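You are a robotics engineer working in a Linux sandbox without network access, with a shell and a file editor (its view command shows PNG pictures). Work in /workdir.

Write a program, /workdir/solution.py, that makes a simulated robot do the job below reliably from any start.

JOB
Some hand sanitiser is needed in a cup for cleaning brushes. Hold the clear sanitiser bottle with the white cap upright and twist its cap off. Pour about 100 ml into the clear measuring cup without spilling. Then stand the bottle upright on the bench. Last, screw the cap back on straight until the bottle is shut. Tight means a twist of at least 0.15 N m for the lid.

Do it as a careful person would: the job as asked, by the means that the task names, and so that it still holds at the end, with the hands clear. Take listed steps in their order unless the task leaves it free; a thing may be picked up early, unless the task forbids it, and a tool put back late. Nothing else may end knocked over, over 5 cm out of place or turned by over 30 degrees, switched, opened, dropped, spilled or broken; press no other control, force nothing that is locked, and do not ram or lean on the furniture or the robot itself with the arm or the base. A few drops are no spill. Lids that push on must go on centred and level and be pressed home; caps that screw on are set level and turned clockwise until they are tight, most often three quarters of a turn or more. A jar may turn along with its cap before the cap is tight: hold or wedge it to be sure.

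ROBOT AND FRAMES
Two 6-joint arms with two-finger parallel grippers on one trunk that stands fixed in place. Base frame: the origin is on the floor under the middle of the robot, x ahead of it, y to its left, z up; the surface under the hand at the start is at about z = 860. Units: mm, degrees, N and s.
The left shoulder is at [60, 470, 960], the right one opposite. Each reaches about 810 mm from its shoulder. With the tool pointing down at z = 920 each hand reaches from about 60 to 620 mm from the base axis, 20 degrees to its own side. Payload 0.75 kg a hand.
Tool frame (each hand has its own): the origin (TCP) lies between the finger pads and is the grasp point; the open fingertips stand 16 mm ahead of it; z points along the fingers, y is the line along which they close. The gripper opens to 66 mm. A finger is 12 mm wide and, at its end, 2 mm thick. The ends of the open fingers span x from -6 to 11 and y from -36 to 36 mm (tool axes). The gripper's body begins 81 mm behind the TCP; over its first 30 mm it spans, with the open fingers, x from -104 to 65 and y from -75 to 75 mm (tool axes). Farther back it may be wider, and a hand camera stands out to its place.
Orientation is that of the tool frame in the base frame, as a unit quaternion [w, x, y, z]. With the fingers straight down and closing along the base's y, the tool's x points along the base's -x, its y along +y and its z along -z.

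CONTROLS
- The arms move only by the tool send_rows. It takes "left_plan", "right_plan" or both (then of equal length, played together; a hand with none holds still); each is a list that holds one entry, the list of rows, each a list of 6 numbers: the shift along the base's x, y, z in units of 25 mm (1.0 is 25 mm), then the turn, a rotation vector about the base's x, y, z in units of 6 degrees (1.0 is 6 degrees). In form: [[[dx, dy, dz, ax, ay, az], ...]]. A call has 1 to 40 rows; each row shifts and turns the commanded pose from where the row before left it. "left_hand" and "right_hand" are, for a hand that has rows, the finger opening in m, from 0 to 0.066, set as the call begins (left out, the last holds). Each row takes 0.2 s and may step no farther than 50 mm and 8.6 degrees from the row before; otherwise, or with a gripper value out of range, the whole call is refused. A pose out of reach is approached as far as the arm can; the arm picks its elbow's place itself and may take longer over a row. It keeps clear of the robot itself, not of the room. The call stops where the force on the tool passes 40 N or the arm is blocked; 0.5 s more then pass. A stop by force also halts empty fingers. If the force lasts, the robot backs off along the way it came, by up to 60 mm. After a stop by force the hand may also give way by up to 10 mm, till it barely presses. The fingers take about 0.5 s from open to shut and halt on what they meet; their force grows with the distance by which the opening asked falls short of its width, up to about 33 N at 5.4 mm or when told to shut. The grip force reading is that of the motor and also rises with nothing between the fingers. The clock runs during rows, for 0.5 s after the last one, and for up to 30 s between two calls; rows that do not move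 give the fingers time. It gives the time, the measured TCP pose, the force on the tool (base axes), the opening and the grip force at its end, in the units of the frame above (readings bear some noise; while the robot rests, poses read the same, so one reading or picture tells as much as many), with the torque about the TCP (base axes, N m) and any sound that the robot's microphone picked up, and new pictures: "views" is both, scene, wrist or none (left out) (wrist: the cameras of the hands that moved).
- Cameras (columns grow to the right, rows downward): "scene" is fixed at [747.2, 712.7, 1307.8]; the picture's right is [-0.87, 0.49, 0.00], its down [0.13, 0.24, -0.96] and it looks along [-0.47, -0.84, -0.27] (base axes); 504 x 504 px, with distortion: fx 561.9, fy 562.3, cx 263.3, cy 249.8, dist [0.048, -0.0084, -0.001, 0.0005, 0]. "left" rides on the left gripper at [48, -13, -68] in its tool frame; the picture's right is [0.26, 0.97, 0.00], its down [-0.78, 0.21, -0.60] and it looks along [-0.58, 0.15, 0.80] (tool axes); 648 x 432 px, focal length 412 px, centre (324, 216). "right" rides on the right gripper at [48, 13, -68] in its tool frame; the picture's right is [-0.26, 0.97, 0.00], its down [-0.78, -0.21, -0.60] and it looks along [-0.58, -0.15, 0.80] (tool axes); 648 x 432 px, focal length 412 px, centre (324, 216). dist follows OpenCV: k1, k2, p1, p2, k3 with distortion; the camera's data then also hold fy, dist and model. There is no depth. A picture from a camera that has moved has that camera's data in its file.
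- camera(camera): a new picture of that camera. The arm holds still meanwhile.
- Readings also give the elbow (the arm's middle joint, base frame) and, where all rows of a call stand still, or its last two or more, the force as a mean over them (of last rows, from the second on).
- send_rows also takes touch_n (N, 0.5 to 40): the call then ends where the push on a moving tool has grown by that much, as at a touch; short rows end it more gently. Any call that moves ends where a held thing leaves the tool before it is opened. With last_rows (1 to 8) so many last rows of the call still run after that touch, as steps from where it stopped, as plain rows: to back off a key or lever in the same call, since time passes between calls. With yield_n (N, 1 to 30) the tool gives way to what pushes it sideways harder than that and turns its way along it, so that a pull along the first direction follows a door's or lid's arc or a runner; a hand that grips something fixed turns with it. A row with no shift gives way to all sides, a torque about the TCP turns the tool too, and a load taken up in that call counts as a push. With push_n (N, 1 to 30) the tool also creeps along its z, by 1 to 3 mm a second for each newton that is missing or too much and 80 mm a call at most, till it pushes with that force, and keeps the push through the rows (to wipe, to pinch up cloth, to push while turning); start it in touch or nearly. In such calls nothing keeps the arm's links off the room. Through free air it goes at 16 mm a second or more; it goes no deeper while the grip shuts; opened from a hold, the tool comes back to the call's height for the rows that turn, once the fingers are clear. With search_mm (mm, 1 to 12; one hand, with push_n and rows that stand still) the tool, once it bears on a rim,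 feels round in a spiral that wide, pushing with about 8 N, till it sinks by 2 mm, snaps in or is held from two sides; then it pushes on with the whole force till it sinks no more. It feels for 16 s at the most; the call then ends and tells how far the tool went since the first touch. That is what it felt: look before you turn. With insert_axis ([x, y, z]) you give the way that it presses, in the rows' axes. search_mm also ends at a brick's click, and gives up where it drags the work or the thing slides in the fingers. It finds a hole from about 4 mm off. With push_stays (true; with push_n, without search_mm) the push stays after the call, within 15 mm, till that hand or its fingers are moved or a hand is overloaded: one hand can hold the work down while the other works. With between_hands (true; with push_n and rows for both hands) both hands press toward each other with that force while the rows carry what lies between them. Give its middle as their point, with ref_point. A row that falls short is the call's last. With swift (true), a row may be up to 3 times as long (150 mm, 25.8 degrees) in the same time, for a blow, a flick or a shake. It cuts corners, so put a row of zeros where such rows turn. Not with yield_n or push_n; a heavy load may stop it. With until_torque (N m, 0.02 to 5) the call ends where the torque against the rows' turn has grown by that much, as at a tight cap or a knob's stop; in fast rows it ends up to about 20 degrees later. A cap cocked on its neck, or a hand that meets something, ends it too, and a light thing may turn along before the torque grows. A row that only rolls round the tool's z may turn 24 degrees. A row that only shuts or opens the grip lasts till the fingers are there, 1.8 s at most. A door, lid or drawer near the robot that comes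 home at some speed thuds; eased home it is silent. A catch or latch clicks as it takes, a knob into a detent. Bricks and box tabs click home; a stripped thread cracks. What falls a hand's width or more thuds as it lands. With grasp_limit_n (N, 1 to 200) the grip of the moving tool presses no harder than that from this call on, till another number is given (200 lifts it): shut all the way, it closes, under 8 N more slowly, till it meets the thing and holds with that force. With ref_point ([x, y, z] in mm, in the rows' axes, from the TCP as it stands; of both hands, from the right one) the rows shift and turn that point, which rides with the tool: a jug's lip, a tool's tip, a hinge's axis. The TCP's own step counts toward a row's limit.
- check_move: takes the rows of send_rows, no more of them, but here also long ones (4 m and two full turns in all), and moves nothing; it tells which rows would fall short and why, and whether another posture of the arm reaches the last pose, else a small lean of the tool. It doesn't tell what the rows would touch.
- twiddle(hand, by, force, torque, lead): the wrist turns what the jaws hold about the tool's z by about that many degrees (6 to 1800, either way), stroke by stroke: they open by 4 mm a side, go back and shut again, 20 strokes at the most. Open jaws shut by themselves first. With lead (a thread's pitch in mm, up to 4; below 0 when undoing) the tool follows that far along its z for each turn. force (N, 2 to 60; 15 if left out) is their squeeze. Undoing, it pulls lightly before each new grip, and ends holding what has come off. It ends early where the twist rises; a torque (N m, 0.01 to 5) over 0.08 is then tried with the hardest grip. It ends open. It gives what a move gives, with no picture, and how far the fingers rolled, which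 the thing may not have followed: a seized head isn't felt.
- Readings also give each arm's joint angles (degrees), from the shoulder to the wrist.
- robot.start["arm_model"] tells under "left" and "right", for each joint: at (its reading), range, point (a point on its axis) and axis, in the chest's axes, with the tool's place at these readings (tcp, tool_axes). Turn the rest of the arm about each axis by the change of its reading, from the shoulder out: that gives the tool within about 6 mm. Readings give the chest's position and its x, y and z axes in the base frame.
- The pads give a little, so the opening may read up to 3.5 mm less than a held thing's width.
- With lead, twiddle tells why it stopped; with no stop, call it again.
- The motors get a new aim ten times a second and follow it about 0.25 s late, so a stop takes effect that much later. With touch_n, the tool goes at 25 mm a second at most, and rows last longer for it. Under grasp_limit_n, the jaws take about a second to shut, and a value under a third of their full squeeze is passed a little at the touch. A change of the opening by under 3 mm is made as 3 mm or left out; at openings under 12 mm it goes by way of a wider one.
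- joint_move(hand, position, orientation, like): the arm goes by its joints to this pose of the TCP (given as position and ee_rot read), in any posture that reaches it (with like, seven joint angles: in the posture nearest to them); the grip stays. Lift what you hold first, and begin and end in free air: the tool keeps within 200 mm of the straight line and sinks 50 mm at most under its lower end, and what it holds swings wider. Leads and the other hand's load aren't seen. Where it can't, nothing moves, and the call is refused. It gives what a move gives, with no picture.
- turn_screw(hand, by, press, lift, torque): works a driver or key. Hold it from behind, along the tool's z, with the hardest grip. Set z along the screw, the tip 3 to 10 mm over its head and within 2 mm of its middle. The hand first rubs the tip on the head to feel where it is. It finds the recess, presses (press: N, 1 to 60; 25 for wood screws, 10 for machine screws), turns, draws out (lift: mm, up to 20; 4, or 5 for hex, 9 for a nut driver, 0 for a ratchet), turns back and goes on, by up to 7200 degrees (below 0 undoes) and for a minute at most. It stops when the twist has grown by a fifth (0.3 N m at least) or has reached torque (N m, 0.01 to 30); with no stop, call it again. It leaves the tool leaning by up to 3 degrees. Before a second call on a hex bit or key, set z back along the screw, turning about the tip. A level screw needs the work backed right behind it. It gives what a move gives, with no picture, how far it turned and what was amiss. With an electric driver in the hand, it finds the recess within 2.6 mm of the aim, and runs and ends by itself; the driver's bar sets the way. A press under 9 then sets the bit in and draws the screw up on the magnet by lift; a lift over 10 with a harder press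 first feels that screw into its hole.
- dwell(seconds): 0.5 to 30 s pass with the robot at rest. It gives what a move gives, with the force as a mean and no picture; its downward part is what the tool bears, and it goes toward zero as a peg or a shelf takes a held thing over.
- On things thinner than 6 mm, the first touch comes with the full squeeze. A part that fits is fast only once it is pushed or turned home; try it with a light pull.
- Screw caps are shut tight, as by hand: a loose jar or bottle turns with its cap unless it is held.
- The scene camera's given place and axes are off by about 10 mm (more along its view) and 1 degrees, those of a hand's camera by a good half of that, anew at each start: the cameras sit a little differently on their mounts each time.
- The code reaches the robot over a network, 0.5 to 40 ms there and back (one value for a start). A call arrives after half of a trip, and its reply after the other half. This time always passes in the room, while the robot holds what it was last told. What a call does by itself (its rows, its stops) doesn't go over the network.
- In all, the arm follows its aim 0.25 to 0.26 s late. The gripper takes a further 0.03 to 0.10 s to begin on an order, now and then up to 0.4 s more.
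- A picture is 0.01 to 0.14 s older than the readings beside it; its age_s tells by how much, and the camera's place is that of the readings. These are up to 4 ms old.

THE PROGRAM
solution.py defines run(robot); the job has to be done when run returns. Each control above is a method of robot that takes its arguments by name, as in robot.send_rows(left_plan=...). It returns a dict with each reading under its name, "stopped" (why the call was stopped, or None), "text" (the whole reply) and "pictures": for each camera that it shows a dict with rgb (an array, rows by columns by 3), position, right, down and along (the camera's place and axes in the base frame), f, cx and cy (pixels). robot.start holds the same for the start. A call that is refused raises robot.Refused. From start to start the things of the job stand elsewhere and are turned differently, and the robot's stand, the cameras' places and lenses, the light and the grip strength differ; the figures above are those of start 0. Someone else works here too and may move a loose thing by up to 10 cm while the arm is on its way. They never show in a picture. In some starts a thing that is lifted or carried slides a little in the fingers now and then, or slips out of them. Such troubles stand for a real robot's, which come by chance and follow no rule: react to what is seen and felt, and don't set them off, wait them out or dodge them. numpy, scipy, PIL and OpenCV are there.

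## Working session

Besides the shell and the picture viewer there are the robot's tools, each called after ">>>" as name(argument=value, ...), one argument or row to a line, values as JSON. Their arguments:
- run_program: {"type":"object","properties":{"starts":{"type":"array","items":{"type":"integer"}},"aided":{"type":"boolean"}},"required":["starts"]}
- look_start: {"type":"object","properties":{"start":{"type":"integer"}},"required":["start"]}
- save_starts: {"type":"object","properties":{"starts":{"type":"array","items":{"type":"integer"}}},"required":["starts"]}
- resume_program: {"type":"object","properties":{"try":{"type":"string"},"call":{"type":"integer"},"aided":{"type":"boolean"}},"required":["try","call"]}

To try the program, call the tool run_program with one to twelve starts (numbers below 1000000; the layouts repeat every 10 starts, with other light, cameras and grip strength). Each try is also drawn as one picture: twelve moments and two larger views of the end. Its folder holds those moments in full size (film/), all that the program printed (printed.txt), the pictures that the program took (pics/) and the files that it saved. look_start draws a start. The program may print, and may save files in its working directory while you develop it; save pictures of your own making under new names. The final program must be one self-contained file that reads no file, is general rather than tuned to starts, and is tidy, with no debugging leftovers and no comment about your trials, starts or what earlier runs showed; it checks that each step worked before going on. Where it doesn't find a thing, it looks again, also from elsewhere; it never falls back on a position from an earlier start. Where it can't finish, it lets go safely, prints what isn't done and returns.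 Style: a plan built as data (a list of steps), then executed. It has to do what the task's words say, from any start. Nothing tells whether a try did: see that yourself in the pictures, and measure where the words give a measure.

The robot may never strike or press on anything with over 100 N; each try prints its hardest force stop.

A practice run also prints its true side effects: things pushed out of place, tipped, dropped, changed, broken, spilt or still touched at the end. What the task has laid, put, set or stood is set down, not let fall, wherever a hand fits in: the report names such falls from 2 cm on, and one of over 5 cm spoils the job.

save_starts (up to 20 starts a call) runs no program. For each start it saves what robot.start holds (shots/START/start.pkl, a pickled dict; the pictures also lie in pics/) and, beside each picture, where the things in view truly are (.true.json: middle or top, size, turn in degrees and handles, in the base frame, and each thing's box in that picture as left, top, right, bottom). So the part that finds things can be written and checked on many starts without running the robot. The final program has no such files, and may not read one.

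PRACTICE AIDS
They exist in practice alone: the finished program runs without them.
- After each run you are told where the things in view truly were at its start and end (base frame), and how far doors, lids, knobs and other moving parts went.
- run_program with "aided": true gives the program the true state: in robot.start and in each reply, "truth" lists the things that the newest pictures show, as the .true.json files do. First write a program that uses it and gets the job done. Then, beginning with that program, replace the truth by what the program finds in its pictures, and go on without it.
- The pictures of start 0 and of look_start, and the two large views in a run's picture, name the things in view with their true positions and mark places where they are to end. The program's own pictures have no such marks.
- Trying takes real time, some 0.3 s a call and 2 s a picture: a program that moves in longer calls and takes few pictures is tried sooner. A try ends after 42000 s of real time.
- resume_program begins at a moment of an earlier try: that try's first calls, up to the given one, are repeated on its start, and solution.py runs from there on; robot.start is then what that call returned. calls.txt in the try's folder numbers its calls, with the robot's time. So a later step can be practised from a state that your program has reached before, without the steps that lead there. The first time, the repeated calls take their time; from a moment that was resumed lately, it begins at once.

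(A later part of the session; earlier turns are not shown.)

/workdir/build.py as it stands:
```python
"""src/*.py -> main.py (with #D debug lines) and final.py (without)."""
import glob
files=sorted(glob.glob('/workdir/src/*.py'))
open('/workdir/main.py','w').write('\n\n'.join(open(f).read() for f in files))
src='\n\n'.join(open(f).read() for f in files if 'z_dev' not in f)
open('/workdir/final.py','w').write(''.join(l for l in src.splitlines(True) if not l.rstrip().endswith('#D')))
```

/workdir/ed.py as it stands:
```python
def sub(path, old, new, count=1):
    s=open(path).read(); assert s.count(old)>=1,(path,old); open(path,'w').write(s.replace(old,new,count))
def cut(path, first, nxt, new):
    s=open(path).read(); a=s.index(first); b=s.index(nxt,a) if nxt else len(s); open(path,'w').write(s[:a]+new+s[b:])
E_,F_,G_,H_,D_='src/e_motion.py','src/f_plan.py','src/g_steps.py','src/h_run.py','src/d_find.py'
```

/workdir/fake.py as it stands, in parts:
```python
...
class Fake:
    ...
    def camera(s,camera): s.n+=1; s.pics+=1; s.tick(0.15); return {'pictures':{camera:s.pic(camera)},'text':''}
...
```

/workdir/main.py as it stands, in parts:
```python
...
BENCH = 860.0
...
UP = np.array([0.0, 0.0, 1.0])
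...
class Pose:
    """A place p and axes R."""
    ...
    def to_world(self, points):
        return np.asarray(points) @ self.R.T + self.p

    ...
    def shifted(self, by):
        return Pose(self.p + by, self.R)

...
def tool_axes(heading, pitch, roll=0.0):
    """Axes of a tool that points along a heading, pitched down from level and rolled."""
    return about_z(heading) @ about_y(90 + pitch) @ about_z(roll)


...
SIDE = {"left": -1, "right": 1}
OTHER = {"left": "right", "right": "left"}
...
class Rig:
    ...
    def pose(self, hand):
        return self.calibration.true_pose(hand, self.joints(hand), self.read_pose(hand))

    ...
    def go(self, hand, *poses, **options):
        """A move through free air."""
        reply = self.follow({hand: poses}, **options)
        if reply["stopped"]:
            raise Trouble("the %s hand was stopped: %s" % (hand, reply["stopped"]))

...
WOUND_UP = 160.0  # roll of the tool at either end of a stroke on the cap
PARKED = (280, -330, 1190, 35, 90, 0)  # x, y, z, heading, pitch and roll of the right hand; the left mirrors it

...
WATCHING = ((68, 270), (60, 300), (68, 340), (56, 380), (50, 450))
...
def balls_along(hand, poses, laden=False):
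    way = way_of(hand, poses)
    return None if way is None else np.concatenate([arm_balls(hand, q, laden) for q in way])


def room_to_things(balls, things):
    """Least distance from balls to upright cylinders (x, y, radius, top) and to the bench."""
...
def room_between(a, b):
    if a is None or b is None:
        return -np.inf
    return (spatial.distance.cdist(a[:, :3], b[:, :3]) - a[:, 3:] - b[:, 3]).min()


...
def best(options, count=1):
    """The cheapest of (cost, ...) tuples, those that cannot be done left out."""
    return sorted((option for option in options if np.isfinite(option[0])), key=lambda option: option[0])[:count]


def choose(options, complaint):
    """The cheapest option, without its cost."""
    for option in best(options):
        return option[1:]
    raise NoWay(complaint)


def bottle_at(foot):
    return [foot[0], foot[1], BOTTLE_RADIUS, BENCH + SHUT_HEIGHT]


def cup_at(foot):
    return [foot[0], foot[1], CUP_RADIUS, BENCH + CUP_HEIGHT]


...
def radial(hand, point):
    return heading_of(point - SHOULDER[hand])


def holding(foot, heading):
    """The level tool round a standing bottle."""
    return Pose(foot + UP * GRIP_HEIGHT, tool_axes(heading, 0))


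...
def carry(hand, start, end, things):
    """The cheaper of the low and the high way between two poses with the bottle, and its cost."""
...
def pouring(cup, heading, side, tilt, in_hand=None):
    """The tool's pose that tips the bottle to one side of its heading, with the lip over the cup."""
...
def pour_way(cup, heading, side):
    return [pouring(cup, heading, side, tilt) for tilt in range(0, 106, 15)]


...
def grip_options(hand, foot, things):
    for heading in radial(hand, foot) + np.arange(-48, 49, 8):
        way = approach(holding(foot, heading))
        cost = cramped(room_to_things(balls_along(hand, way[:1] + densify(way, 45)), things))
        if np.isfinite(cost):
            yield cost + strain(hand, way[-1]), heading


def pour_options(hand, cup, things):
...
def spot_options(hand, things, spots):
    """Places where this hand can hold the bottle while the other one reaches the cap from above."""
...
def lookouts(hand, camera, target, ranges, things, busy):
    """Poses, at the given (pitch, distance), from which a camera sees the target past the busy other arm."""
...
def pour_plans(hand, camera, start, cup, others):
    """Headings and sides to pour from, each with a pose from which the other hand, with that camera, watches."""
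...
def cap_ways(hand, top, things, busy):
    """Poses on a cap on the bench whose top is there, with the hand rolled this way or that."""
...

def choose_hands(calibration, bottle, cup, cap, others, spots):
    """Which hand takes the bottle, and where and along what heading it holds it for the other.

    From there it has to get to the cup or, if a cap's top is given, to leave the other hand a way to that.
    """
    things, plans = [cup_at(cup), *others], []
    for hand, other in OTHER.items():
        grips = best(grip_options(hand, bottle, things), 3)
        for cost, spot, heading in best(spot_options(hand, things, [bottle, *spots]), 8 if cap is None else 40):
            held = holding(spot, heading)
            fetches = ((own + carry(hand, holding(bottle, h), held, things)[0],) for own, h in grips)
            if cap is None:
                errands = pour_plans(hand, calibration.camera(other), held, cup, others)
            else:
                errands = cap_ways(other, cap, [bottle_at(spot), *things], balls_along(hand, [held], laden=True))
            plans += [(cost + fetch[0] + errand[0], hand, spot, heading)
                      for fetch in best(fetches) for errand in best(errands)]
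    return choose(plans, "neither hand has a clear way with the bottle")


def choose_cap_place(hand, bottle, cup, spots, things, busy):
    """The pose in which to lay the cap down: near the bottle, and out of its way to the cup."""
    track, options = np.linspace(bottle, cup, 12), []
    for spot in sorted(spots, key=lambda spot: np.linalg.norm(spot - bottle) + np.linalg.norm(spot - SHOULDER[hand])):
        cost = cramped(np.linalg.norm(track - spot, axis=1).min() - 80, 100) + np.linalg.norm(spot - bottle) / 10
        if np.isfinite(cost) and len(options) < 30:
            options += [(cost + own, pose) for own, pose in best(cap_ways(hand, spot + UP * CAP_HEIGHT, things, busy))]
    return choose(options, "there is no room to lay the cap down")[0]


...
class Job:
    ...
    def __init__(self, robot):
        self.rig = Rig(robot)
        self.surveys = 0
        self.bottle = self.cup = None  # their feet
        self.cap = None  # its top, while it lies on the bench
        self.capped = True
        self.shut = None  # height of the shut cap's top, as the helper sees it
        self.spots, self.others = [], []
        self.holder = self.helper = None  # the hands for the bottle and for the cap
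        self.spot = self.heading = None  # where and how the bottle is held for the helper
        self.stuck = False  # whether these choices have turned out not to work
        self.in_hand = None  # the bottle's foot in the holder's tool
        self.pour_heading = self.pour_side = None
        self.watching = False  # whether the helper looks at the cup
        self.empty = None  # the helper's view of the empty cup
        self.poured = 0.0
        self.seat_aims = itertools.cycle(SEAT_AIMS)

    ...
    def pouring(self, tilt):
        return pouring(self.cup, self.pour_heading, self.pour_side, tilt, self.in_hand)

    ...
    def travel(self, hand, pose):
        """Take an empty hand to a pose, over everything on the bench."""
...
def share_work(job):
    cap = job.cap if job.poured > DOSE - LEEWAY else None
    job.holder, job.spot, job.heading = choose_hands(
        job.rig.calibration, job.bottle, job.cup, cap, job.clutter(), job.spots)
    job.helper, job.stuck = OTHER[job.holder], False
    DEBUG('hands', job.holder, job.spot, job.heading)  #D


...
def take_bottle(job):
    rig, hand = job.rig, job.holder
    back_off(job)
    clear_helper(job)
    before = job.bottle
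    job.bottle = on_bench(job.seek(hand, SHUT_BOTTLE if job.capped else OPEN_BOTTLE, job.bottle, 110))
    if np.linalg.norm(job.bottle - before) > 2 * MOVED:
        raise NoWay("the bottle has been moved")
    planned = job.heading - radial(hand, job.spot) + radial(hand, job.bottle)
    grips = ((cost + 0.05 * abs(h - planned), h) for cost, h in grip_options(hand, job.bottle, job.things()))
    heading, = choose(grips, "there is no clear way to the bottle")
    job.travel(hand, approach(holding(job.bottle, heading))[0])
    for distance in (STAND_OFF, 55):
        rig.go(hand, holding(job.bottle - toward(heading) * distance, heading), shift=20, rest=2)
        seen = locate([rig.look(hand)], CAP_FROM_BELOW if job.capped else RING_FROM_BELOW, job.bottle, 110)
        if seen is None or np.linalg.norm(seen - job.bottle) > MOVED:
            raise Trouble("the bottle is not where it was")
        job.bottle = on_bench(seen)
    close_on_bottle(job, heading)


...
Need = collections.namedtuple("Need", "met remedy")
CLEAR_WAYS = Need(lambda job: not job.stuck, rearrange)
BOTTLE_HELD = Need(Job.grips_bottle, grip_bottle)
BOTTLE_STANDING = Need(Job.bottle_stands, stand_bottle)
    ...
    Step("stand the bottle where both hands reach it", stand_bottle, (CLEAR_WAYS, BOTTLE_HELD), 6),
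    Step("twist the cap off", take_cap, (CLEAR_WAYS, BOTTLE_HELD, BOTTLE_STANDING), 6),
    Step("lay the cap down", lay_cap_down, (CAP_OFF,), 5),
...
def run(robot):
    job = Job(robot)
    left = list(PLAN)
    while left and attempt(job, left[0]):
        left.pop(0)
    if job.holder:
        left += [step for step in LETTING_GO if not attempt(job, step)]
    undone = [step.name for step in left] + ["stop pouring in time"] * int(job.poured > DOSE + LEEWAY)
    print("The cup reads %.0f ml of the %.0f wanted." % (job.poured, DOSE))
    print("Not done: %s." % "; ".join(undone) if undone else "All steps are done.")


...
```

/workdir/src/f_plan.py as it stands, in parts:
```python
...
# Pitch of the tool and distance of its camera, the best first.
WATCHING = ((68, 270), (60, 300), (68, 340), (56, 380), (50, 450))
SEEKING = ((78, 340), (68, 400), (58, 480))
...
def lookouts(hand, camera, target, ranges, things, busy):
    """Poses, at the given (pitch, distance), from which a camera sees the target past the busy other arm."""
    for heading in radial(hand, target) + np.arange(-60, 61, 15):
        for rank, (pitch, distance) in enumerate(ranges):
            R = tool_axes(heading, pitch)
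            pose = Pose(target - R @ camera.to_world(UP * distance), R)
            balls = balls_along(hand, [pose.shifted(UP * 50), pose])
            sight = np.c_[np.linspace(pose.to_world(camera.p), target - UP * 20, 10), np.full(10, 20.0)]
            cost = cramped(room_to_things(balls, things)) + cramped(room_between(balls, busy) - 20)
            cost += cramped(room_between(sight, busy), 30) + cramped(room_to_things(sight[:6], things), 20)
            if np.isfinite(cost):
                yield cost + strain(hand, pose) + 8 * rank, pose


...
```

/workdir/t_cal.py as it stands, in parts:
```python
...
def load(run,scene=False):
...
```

```bash
cd /workdir && cat > t39.py <<'E'
import pickle,numpy as np,cv2
im=np.full((2*500,5*300,3),255,np.uint8)
for lay in range(10):
    b,cup,spots,others,*_=pickle.load(open(f'runs/008_start1{lay}/map.pkl','rb'))
    def P(p): return (int((lay%5)*300+(p[0]-100)*0.38),int((lay//5)*500+250-p[1]*0.38))
    for s in spots: cv2.circle(im,P(s),1,(0,160,0),-1)
    for o in others: cv2.circle(im,P(o),int(o[2]*0.38),(0,0,0),1)
    cv2.circle(im,P(b),11,(0,0,255),-1); cv2.circle(im,P(cup),15,(255,0,0),-1)
    for x in (300,600): cv2.line(im,P((x,-600)),P((x,600)),(200,200,200))
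cv2.imwrite('view/a.png',im)
E
python3 t39.py; ls shots | head -50; python3 - <<'E'
import json,glob
f=sorted(glob.glob('/workdir/shots/0/**/*scene*.true.json',recursive=True))[0]
for t in json.load(open(f)) if isinstance(json.load(open(f)),list) else json.load(open(f))['things']: print(t.get('name'),t.get('centre'),t.get('size'))
E
```

```text
0
1
10
11
12
13
14
15
16
17
18
19
2
3
4
5
6
7
8
9
sanitiser bottle [448.0, -17.0, 949.0] [56.0, 56.0, 178.0]
mixing cup [377.0, 217.0, 908.0] [80.0, 78.0, 95.0]
pouring bench None [1760.0, 860.0]
lid [448.0, -17.0, 1033.0] [28.0, 28.0, 16.0]
```

View /workdir/view/a.png

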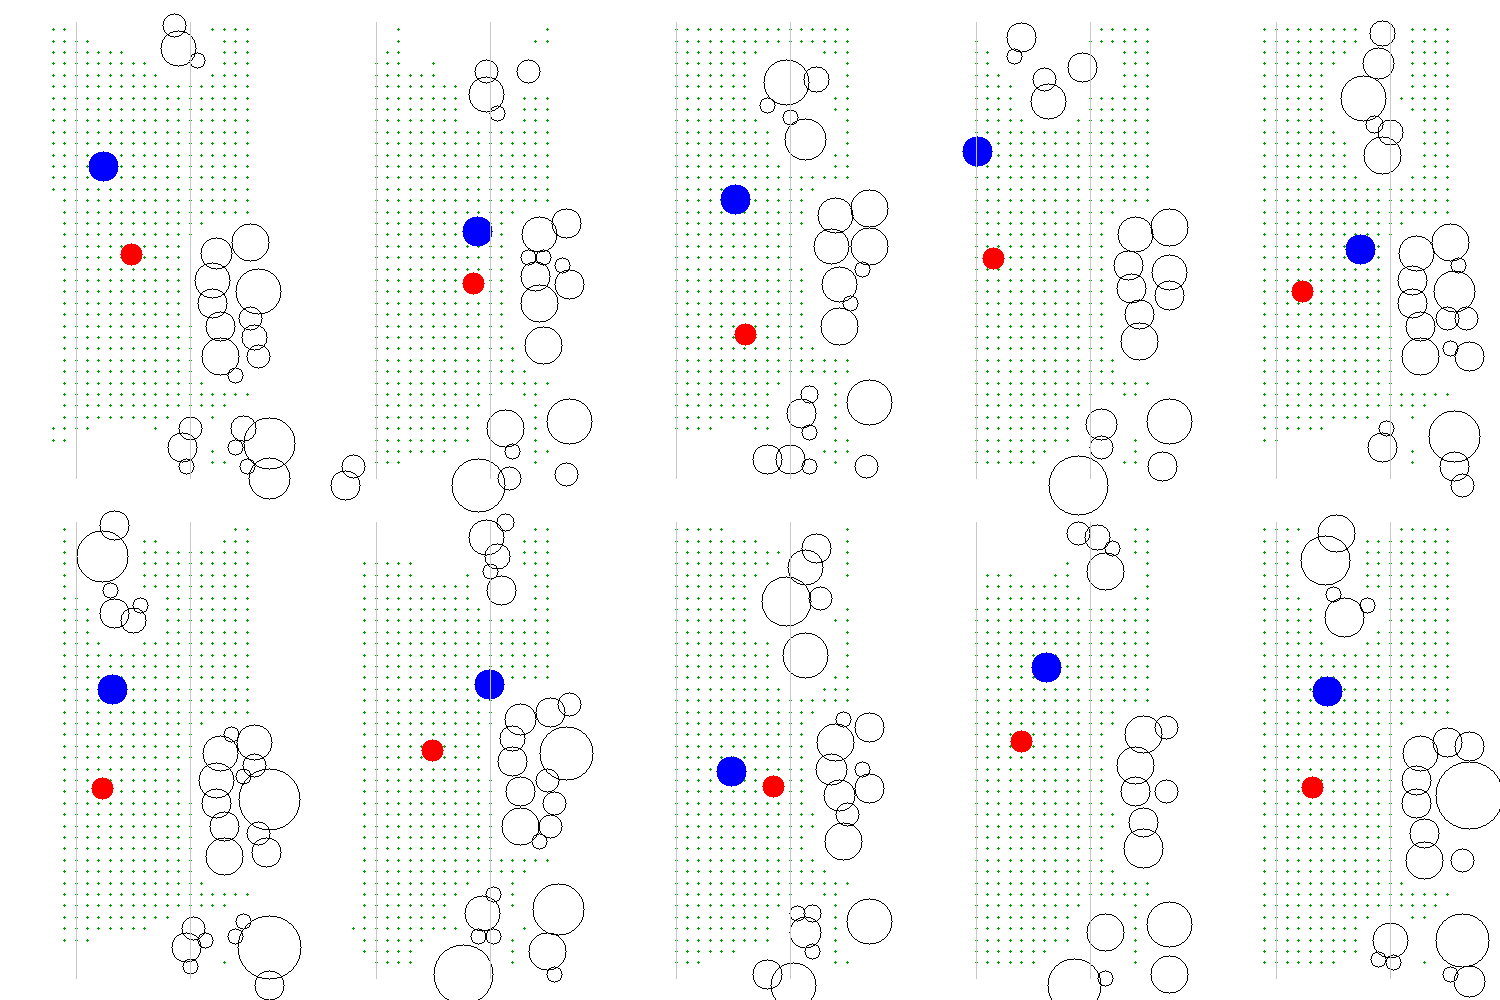

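```bash
cd /workdir && cat > rnd.py <<'E'
"""rnd.py first last: random layouts in the fake"""
import sys,io,contextlib,fake,main
from main import *
init=fake.Fake.__init__
for seed in range(int(sys.argv[1]),int(sys.argv[2])):
    rs=np.random.RandomState(seed); info={}
    def new(s,lay,events=()):
        init(s,lay,events)
        while True:
            b=np.r_[rs.uniform([320,-290],[600,90]),BENCH]; c=np.r_[rs.uniform([290,-140],[610,310]),BENCH]
            if 110<math.dist(b,c)<420 and min(math.dist(o[:2],p[:2])-o[2] for o in s.others for p in (b,c))>70: break
        s.b0,s.cup,s.bottle,s.cap=b,c,Pose(b),Pose(b+UP*181); info.update(b=b[:2].round(),c=c[:2].round())
    fake.Fake.__init__=new
    o=io.StringIO()
    with contextlib.redirect_stdout(o): fake.go(seed%10)
    t=o.getvalue(); L=t.strip().split('\n'); w=eval(L[-1][L[-1].index('{'):])
    if 'All steps' not in t or 'Trying' in t or '!!' in t or w['things']<0 or w['arms']<15: print(seed,info,' / '.join(dict.fromkeys(l for l in L if 'cup reads' not in l))[:420],flush=True)
print('done')
E
(python3 rnd.py 0 60 > /tmp/r1.txt 2>&1 & python3 rnd.py 60 120 > /tmp/r2.txt 2>&1; wait); cat /tmp/r1.txt /tmp/r2.txt
```

```text
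done
79 {'b': array([ 550., -168.]), 'c': array([539., 227.])} Trying to share the work between the hands: neither hand has a clear way with the bottle. / Not done: share the work between the hands; take the bottle; stand the bottle where both hands reach it; twist the cap off; lay the cap down; pour 100 ml; stand the bottle on the bench; screw the cap on. / 9 t 25 calls 18 pics 12 cpu 4 vol 0 on True screw 0 [ 549.7 -167.9  860. ] {'things': 168, 'arms': 124, 'bench': 52, 'bott
99 {'b': array([546., -75.]), 'c': array([ 385., -119.])} Trying to stand the bottle where both hands reach it: there is no clear way to carry the bottle. / Not done: stand the bottle where both hands reach it; twist the cap off; lay the cap down; pour 100 ml; stand the bottle on the bench; screw the cap on. / 9 t 247 calls 172 pics 48 cpu 37 vol 0 on True screw 0 [546.3 -75.1 860. ] {'things': 35, 'arms': 124, 'bench': -5, 'bottle': -28}
103 {'b': array([ 484., -115.]), 'c': array([553., 230.])} Trying to share the work between the hands: neither hand has a clear way with the bottle. / Not done: share the work between the hands; take the bottle; stand the bottle where both hands reach it; twist the cap off; lay the cap down; pour 100 ml; stand the bottle on the bench; screw the cap on. / 3 t 25 calls 18 pics 12 cpu 5 vol 0 on True screw 0 [ 484.4 -115.4  860. ] {'things': 172, 'arms': 124, 'bench': 52, 'bott
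done
```

```bash
cd /workdir && python3 - <<'E'
from ed import *
cut(F_,'def choose_hands','def choose_cap_place','''def choose_hands(calibration, bottle, cup, cap, others, spots):
    """Which hand takes the bottle, where and along what heading it stands it, and whether the other takes over.

    From there it has to get to the cup or, if a cap's top is given, to leave the other hand a way to that.
    """
    things, plans = [cup_at(cup), *others], []
    for hand, other in OTHER.items():
        grips = best(grip_options(hand, bottle, things), 5)
        for cost, spot, heading in best(spot_options(hand, things, [bottle, *spots]), 8 if cap is None else 40):
            held = holding(spot, heading)
            cost += least((own + carry(hand, holding(bottle, h), held, things)[0],) for own, h in grips)
            if cap is None:
                errands = pour_plans(hand, calibration.camera(other), held, cup, others)
            else:
                errands = cap_ways(other, cap, [bottle_at(spot), *things], balls_along(hand, [held], laden=True))
            plans.append((cost + least(errands), hand, spot, heading, False))
            if least(grip_options(other, bottle, things)) > RELAY:
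                plans.append((cost + RELAY + least(grip_options(other, spot, things)), hand, spot, heading, True))
    return choose(plans, "neither hand has a clear way with the bottle")


''')
sub(F_,'''def choose(options''','''def least(options):
    return min((option[0] for option in options), default=np.inf)


def choose(options''')
sub(F_,'PARKED =','RELAY = 400.0  # cost of passing the bottle to a hand that cannot take it where it stands\nPARKED =')
sub(G_,'job.holder, job.spot, job.heading = choose_hands(','job.holder, job.spot, job.heading, job.relay = choose_hands(')
sub(G_,"        self.stuck = False","        self.relay = False  # whether the holder only brings it within the other hand's reach\n        self.stuck = False")
sub(G_,"job.holder, job.spot, job.heading)  #D","job.holder, job.spot, job.heading, job.relay)  #D")
cut(G_,'    planned = job.heading','    job.travel(hand, approach','''    held, planned = holding(job.spot, job.heading), job.heading - radial(hand, job.spot) + radial(hand, job.bottle)
    grips = ((cost + 0.05 * abs(h - planned) + carry(hand, holding(job.bottle, h), held, job.things())[0], h)
             for cost, h in grip_options(hand, job.bottle, job.things()))
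    heading, = choose(grips, "there is no clear way to the bottle")
''')
sub(H_,'BOTTLE_HELD = Need','POURING_HAND = Need(lambda job: not (job.stuck or job.relay), rearrange)\nBOTTLE_HELD = Need')
sub(H_,'take_cap, (CLEAR_WAYS,','take_cap, (POURING_HAND,')
E
python3 build.py; for s in 79 99 103; do python3 rnd.py $s $((s+1)); done; for i in 0 1 2 3 4 5 6 7 8 9; do python3 fake.py ${i}v | grep -E "hands [lr][ie]|Trying|Trace|^$i t [0-9]" | cut -c1-100; done
```

```text
79 {'b': array([ 550., -168.]), 'c': array([539., 227.])} Trying to twist the cap off: neither hand has a clear way with the bottle. / Not done: twist the cap off; lay the cap down; pour 100 ml; stand the bottle on the bench; screw the cap on. / 9 t 142 calls 104 pics 28 cpu 22 vol 0 on True screw 0 [299.8  70.1 860. ] {'things': 54, 'arms': 124, 'bench': -5, 'bottle': -28}
done
done
103 {'b': array([ 484., -115.]), 'c': array([553., 230.])} Trying to share the work between the hands: neither hand has a clear way with the bottle. / Not done: share the work between the hands; take the bottle; stand the bottle where both hands reach it; twist the cap off; lay the cap down; pour 100 ml; stand the bottle on the bench; screw the cap on. / 3 t 25 calls 18 pics 12 cpu 6 vol 0 on True screw 0 [ 484.4 -115.4  860. ] {'things': 172, 'arms': 124, 'bench': 52, 'bott
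done
18 t25 hands right [300.  70. 860.] 66.03751102542182 False
34 t47 STEP stand the bottle where both hands reach it
0 t 213 calls 205 pics 83 cpu 8 vol 97 on True screw -2 [299.9  70.  860. ] {'things': (2, 151), 'ar
18 t25 hands right [330. 100. 860.] 64.6538240580533 False
34 t47 STEP stand the bottle where both hands reach it
1 t 214 calls 209 pics 85 cpu 8 vol 97 on True screw -2 [330. 100. 860.] {'things': (2, 101), 'arms'
18 t25 hands right [330. 100. 860.] 64.6538240580533 False
34 t47 STEP stand the bottle where both hands reach it
2 t 211 calls 207 pics 83 cpu 8 vol 97 on True screw -2 [330. 100. 860.] {'things': (2, 100), 'arms'
18 t25 hands right [360. 130. 860.] 63.43494882292201 False
34 t47 STEP stand the bottle where both hands reach it
3 t 209 calls 200 pics 80 cpu 7 vol 97 on True screw -2 [360. 130. 860.] {'things': (2, 148), 'arms'
18 t25 hands left [ 360. -110.  860.] -62.65012421993013 False
34 t47 STEP stand the bottle where both hands reach it
4 t 193 calls 181 pics 72 cpu 8 vol 97 on True screw -2 [ 360. -110.  860.] {'things': (2, 128), 'ar
18 t25 hands left [270. -50. 860.] -68.00887008282287 False
34 t47 STEP stand the bottle where both hands reach it
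5 t 209 calls 204 pics 82 cpu 7 vol 97 on True screw -2 [269.9 -50.  860. ] {'things': (2, 95), 'arm
18 t25 hands left [ 330. -110.  860.] -65.03721016919299 False
34 t47 STEP stand the bottle where both hands reach it
6 t 218 calls 216 pics 89 cpu 5 vol 97 on True screw -2 [ 330. -110.  860.] {'things': (2, 103), 'ar
18 t25 hands right [300.  70. 860.] 66.03751102542182 False
34 t47 STEP stand the bottle where both hands reach it
7 t 214 calls 207 pics 83 cpu 7 vol 97 on True screw -2 [300.  70. 860.] {'things': (2, 100), 'arms'
18 t25 hands left [ 360. -110.  860.] -62.65012421993013 False
34 t47 STEP stand the bottle where both hands reach it
8 t 217 calls 211 pics 86 cpu 5 vol 97 on True screw -2 [ 359.9 -110.   860. ] {'things': (2, 154), 
18 t25 hands right [330. 100. 860.] 64.6538240580533 False
34 t47 STEP stand the bottle where both hands reach it
9 t 206 calls 196 pics 77 cpu 7 vol 97 on True screw -2 [330. 100. 860.] {'things': (2, 91), 'arms':
```

```bash
cd /workdir && cat > t40.py <<'E'
import pickle,main,fake
from main import *
np.set_printoptions(precision=0,suppress=True,linewidth=200)
cam=fake.Fake(0).mount
for lay,b,cup in ((9,(550,-168),(539,227)),(3,(484,-115),(553,230))):
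    _,_,spots,others,*_=pickle.load(open(f'runs/008_start1{lay}/map.pkl','rb')); b=np.r_[b,BENCH]; cup=np.r_[cup,BENCH]; things=[cup_at(cup),*others]
    for hand in SIDE:
        P=best(pour_options(hand,cup,others),10); print(lay,hand,'grips',len(best(grip_options(hand,b,things),5)),'pours',[(round(c),round(h),s) for c,h,s in P])
        for cost,spot,heading in best(spot_options(hand,things,[b,*spots]),8) if P else []:
            held=holding(spot,heading); print('   ',spot,[round(min(999,carry(hand,held,pouring(cup,h,s,0),things)[0])) for c,h,s in P],len(list(pour_plans(hand,cam[OTHER[hand]],held,cup,others))))
    # lookouts without the carry
    hand='left'
    for c,h,s in best(pour_options(hand,cup,others),10):
        busy=np.concatenate([balls_along(hand,[p],True) for p in pour_way(cup,h,s)[::2]])
        L=best(lookouts('right',cam['right'],cup+UP*45,WATCHING,things,busy),3); print('  watch',round(h),s,[(round(c),p.p) for c,p in L])
E
python3 t40.py
```

```text
9 left grips 0 pours [(14, -3, 1), (18, 5, 1), (19, -11, 1), (23, 13, 1), (26, 21, 1), (49, -19, 1)]
    [270. -50. 860.] [23, 23, 23, 23, 24, 22] 0
    [ 390. -170.  860.] [23, 23, 23, 24, 24, 23] 0
    [300. -80. 860.] [23, 23, 23, 23, 24, 22] 0
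    [ 330. -110.  860.] [23, 23, 23, 23, 24, 22] 0
    [ 300. -110.  860.] [23, 24, 23, 24, 24, 23] 0
    [ 330. -170.  860.] [24, 24, 24, 24, 25, 24] 0
    [ 360. -110.  860.] [22, 23, 22, 23, 23, 22] 0
    [ 270. -200.  860.] [25, 26, 25, 26, 26, 25] 0
9 right grips 5 pours []
  watch -3 1 []
  watch 5 1 []
  watch -11 1 []
  watch 13 1 []
  watch 21 1 []
  watch -19 1 []
3 left grips 5 pours [(3, -26, 1), (5, -18, 1), (9, -10, 1), (14, -2, 1), (18, 6, 1), (23, 14, 1), (28, -34, 1), (28, 22, 1)]
    [ 390. -170.  860.] [23, 23, 23, 23, 24, 24, 23, 24] 0
    [300. -80. 860.] [23, 23, 23, 23, 23, 24, 22, 24] 0
    [ 330. -110.  860.] [23, 23, 23, 23, 23, 24, 23, 24] 0
    [ 300. -110.  860.] [23, 23, 23, 24, 24, 24, 23, 24] 0
    [ 330. -170.  860.] [24, 24, 24, 24, 24, 25, 24, 25] 0
    [ 360. -110.  860.] [22, 22, 22, 23, 23, 23, 22, 23] 0
    [ 300. -170.  860.] [24, 24, 25, 25, 25, 25, 24, 25] 0
    [ 360. -170.  860.] [24, 24, 24, 24, 24, 24, 24, 25] 0
3 right grips 5 pours []
  watch -26 1 []
  watch -18 1 []
  watch -10 1 []
  watch -2 1 []
  watch 6 1 []
  watch 14 1 []
  watch -34 1 []
  watch 22 1 []
```

```bash
cd /workdir && cat > t41.py <<'E'
import pickle,main,fake
from main import *
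np.set_printoptions(precision=0,suppress=True,linewidth=200)
cam=fake.Fake(0).mount['right']; hand='right'
for lay,cup,h in ((9,(539,227),-3),(9,(539,227),21),(3,(553,230),-26),(3,(553,230),22)):
    _,_,spots,others,*_=pickle.load(open(f'runs/008_start1{lay}/map.pkl','rb')); cup=np.r_[cup,BENCH]; things=[cup_at(cup),*others]; target=cup+UP*45
    W=pour_way(cup,h,1); busy=np.concatenate([balls_along('left',[p],True) for p in W[::2]]); late=np.concatenate([balls_along('left',[p],True) for p in W[4:]])
    print(lay,h)
    for dh in np.arange(-60,61,15):
        row=''
        for pitch,distance in WATCHING+((68,420),(76,380)):
            R=tool_axes(radial(hand,target)+dh,pitch); pose=Pose(target-R@cam.to_world(UP*distance),R); balls=balls_along(hand,[pose.shifted(UP*50),pose])
            sight=np.c_[np.linspace(pose.to_world(cam.p),target-UP*20,10),np.full(10,20.0)]
            row+='%22s'%('-' if balls is None else '%.0f/%.0f/%.0f(%.0f)/%.0f'%(room_to_things(balls,things),room_between(balls,busy),room_between(sight,busy),room_between(sight,late),room_to_things(sight[:6],things)))
        if row.count('/'): print('%4d'%dh,row)
E
python3 t41.py
```

```text
9 -3
 -30                      -                     -                     -                     -   285/44/-29(-29)/134                     -                     -
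 -15                      -                     -                     -     225/3/-44(-44)/99   299/78/-42(-44)/134                     -                     -
   0                      -                     -                     -    225/30/-45(-45)/99  290/104/-33(-34)/134                     -                     -
  15                      -                     -                     -    170/53/-27(-27)/99  203/126/-13(-13)/134                     -                     -
  30                      -                     -                     -     96/67/-22(-17)/99  108/144/-29(-15)/124                     -                     -
9 21
 -30                      -                     -                     -                     -   285/37/-16(-16)/134                     -                     -
 -15                      -                     -                     -     225/1/-39(-46)/99   299/72/-23(-27)/134                     -                     -
   0                      -                     -                     -    225/-0/-52(-47)/99   290/69/-31(-29)/134                     -                     -
  15                      -                     -                     -    170/11/-42(-41)/99   203/85/-49(-49)/134                     -                     -
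  30                      -                     -                     -     96/34/-38(-33)/99  108/110/-31(-20)/124                     -                     -
3 -26
 -30                      -                     -                     -                     -   299/73/-46(-46)/134                     -                     -
 -15                      -                     -                     -    225/36/-36(-34)/99  299/112/-28(-17)/134                     -                     -
   0                      -                     -                     -    225/71/-13(-11)/99   299/144/-17(-5)/134                     -                     -
  15                      -                     -                     -    189/68/-35(-35)/99  234/143/-40(-28)/134                     -                     -
  30                      -                     -                     -    117/79/-21(-15)/99  143/155/-27(-12)/134                     -                     -
3 22
 -30                      -                     -                     -                     -   299/32/-13(-13)/134                     -                     -
 -15                      -                     -                     -    225/-2/-44(-50)/99   299/69/-25(-28)/134                     -                     -
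   0                      -                     -                     -    225/-3/-49(-48)/99   299/68/-31(-31)/134                     -                     -
  15                      -                     -                     -     189/8/-42(-43)/99   234/82/-51(-51)/134                     -                     -
  30                      -                     -                     -    117/32/-40(-33)/99  143/109/-34(-24)/134                     -                     -
```

```bash
cd /workdir && sed -i 's/110<math.dist(b,c)<420/110<math.dist(b,c)<560/; s/for p in (b,c))>70/for p in (b,c))>(70 if c[1]<120 else 130)/' rnd.py && sed -i "s/    if 'All steps' not in t/    if 'All steps' not in t or int(L[-1].split()[2])>245/" rnd.py && (timeout 560 python3 rnd.py 200 255 > /tmp/r1.txt 2>&1 & timeout 560 python3 rnd.py 300 355 > /tmp/r2.txt 2>&1; wait); cat /tmp/r1.txt /tmp/r2.txt
```

```text
202 {'b': array([599., -73.]), 'c': array([482., -89.])} Trying to share the work between the hands: neither hand has a clear way with the bottle. / Not done: share the work between the hands; take the bottle; stand the bottle where both hands reach it; twist the cap off; lay the cap down; pour 100 ml; stand the bottle on the bench; screw the cap on. / 2 t 25 calls 18 pics 12 cpu 12 vol 0 on True screw 0 [598.6 -72.8 860. ] {'things': 205, 'arms': 124, 'bench': 52, 'bottle
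209 {'b': array([ 394., -277.]), 'c': array([606., 198.])} Trying to twist the cap off: neither hand has a clear way with the bottle. / Not done: twist the cap off; lay the cap down; pour 100 ml; stand the bottle on the bench; screw the cap on. / 9 t 142 calls 106 pics 29 cpu 19 vol 0 on True screw 0 [300.  70. 860.] {'things': 168, 'arms': 124, 'bench': -5, 'bottle': -28}
218 {'b': array([ 414., -233.]), 'c': array([500., 219.])} All steps are done. / 8 t 275 calls 262 pics 102 cpu 8 vol 97 on True screw -2 [299.7 -80.1 860. ] {'things': 2, 'arms': 21, 'bench': -5, 'bottle': -28}
235 {'b': array([ 459., -174.]), 'c': array([588., 178.])} Trying to share the work between the hands: neither hand has a clear way with the bottle. / Not done: share the work between the hands; take the bottle; stand the bottle where both hands reach it; twist the cap off; lay the cap down; pour 100 ml; stand the bottle on the bench; screw the cap on. / 5 t 25 calls 18 pics 12 cpu 5 vol 0 on True screw 0 [ 458.9 -174.5  860. ] {'things': 142, 'arms': 124, 'bench': 52, 'bott
done
309 {'b': array([ 389., -279.]), 'c': array([527., 166.])} All steps are done. / 9 t 272 calls 263 pics 102 cpu 9 vol 97 on True screw -2 [270. -50. 860.] {'things': 2, 'arms': 21, 'bench': -5, 'bottle': -28}
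330 {'b': array([ 397., -252.]), 'c': array([483., 222.])} All steps are done. / 0 t 271 calls 261 pics 101 cpu 9 vol 97 on True screw -2 [270. -50. 860.] {'things': 2, 'arms': 21, 'bench': -5, 'bottle': -28}
done
```

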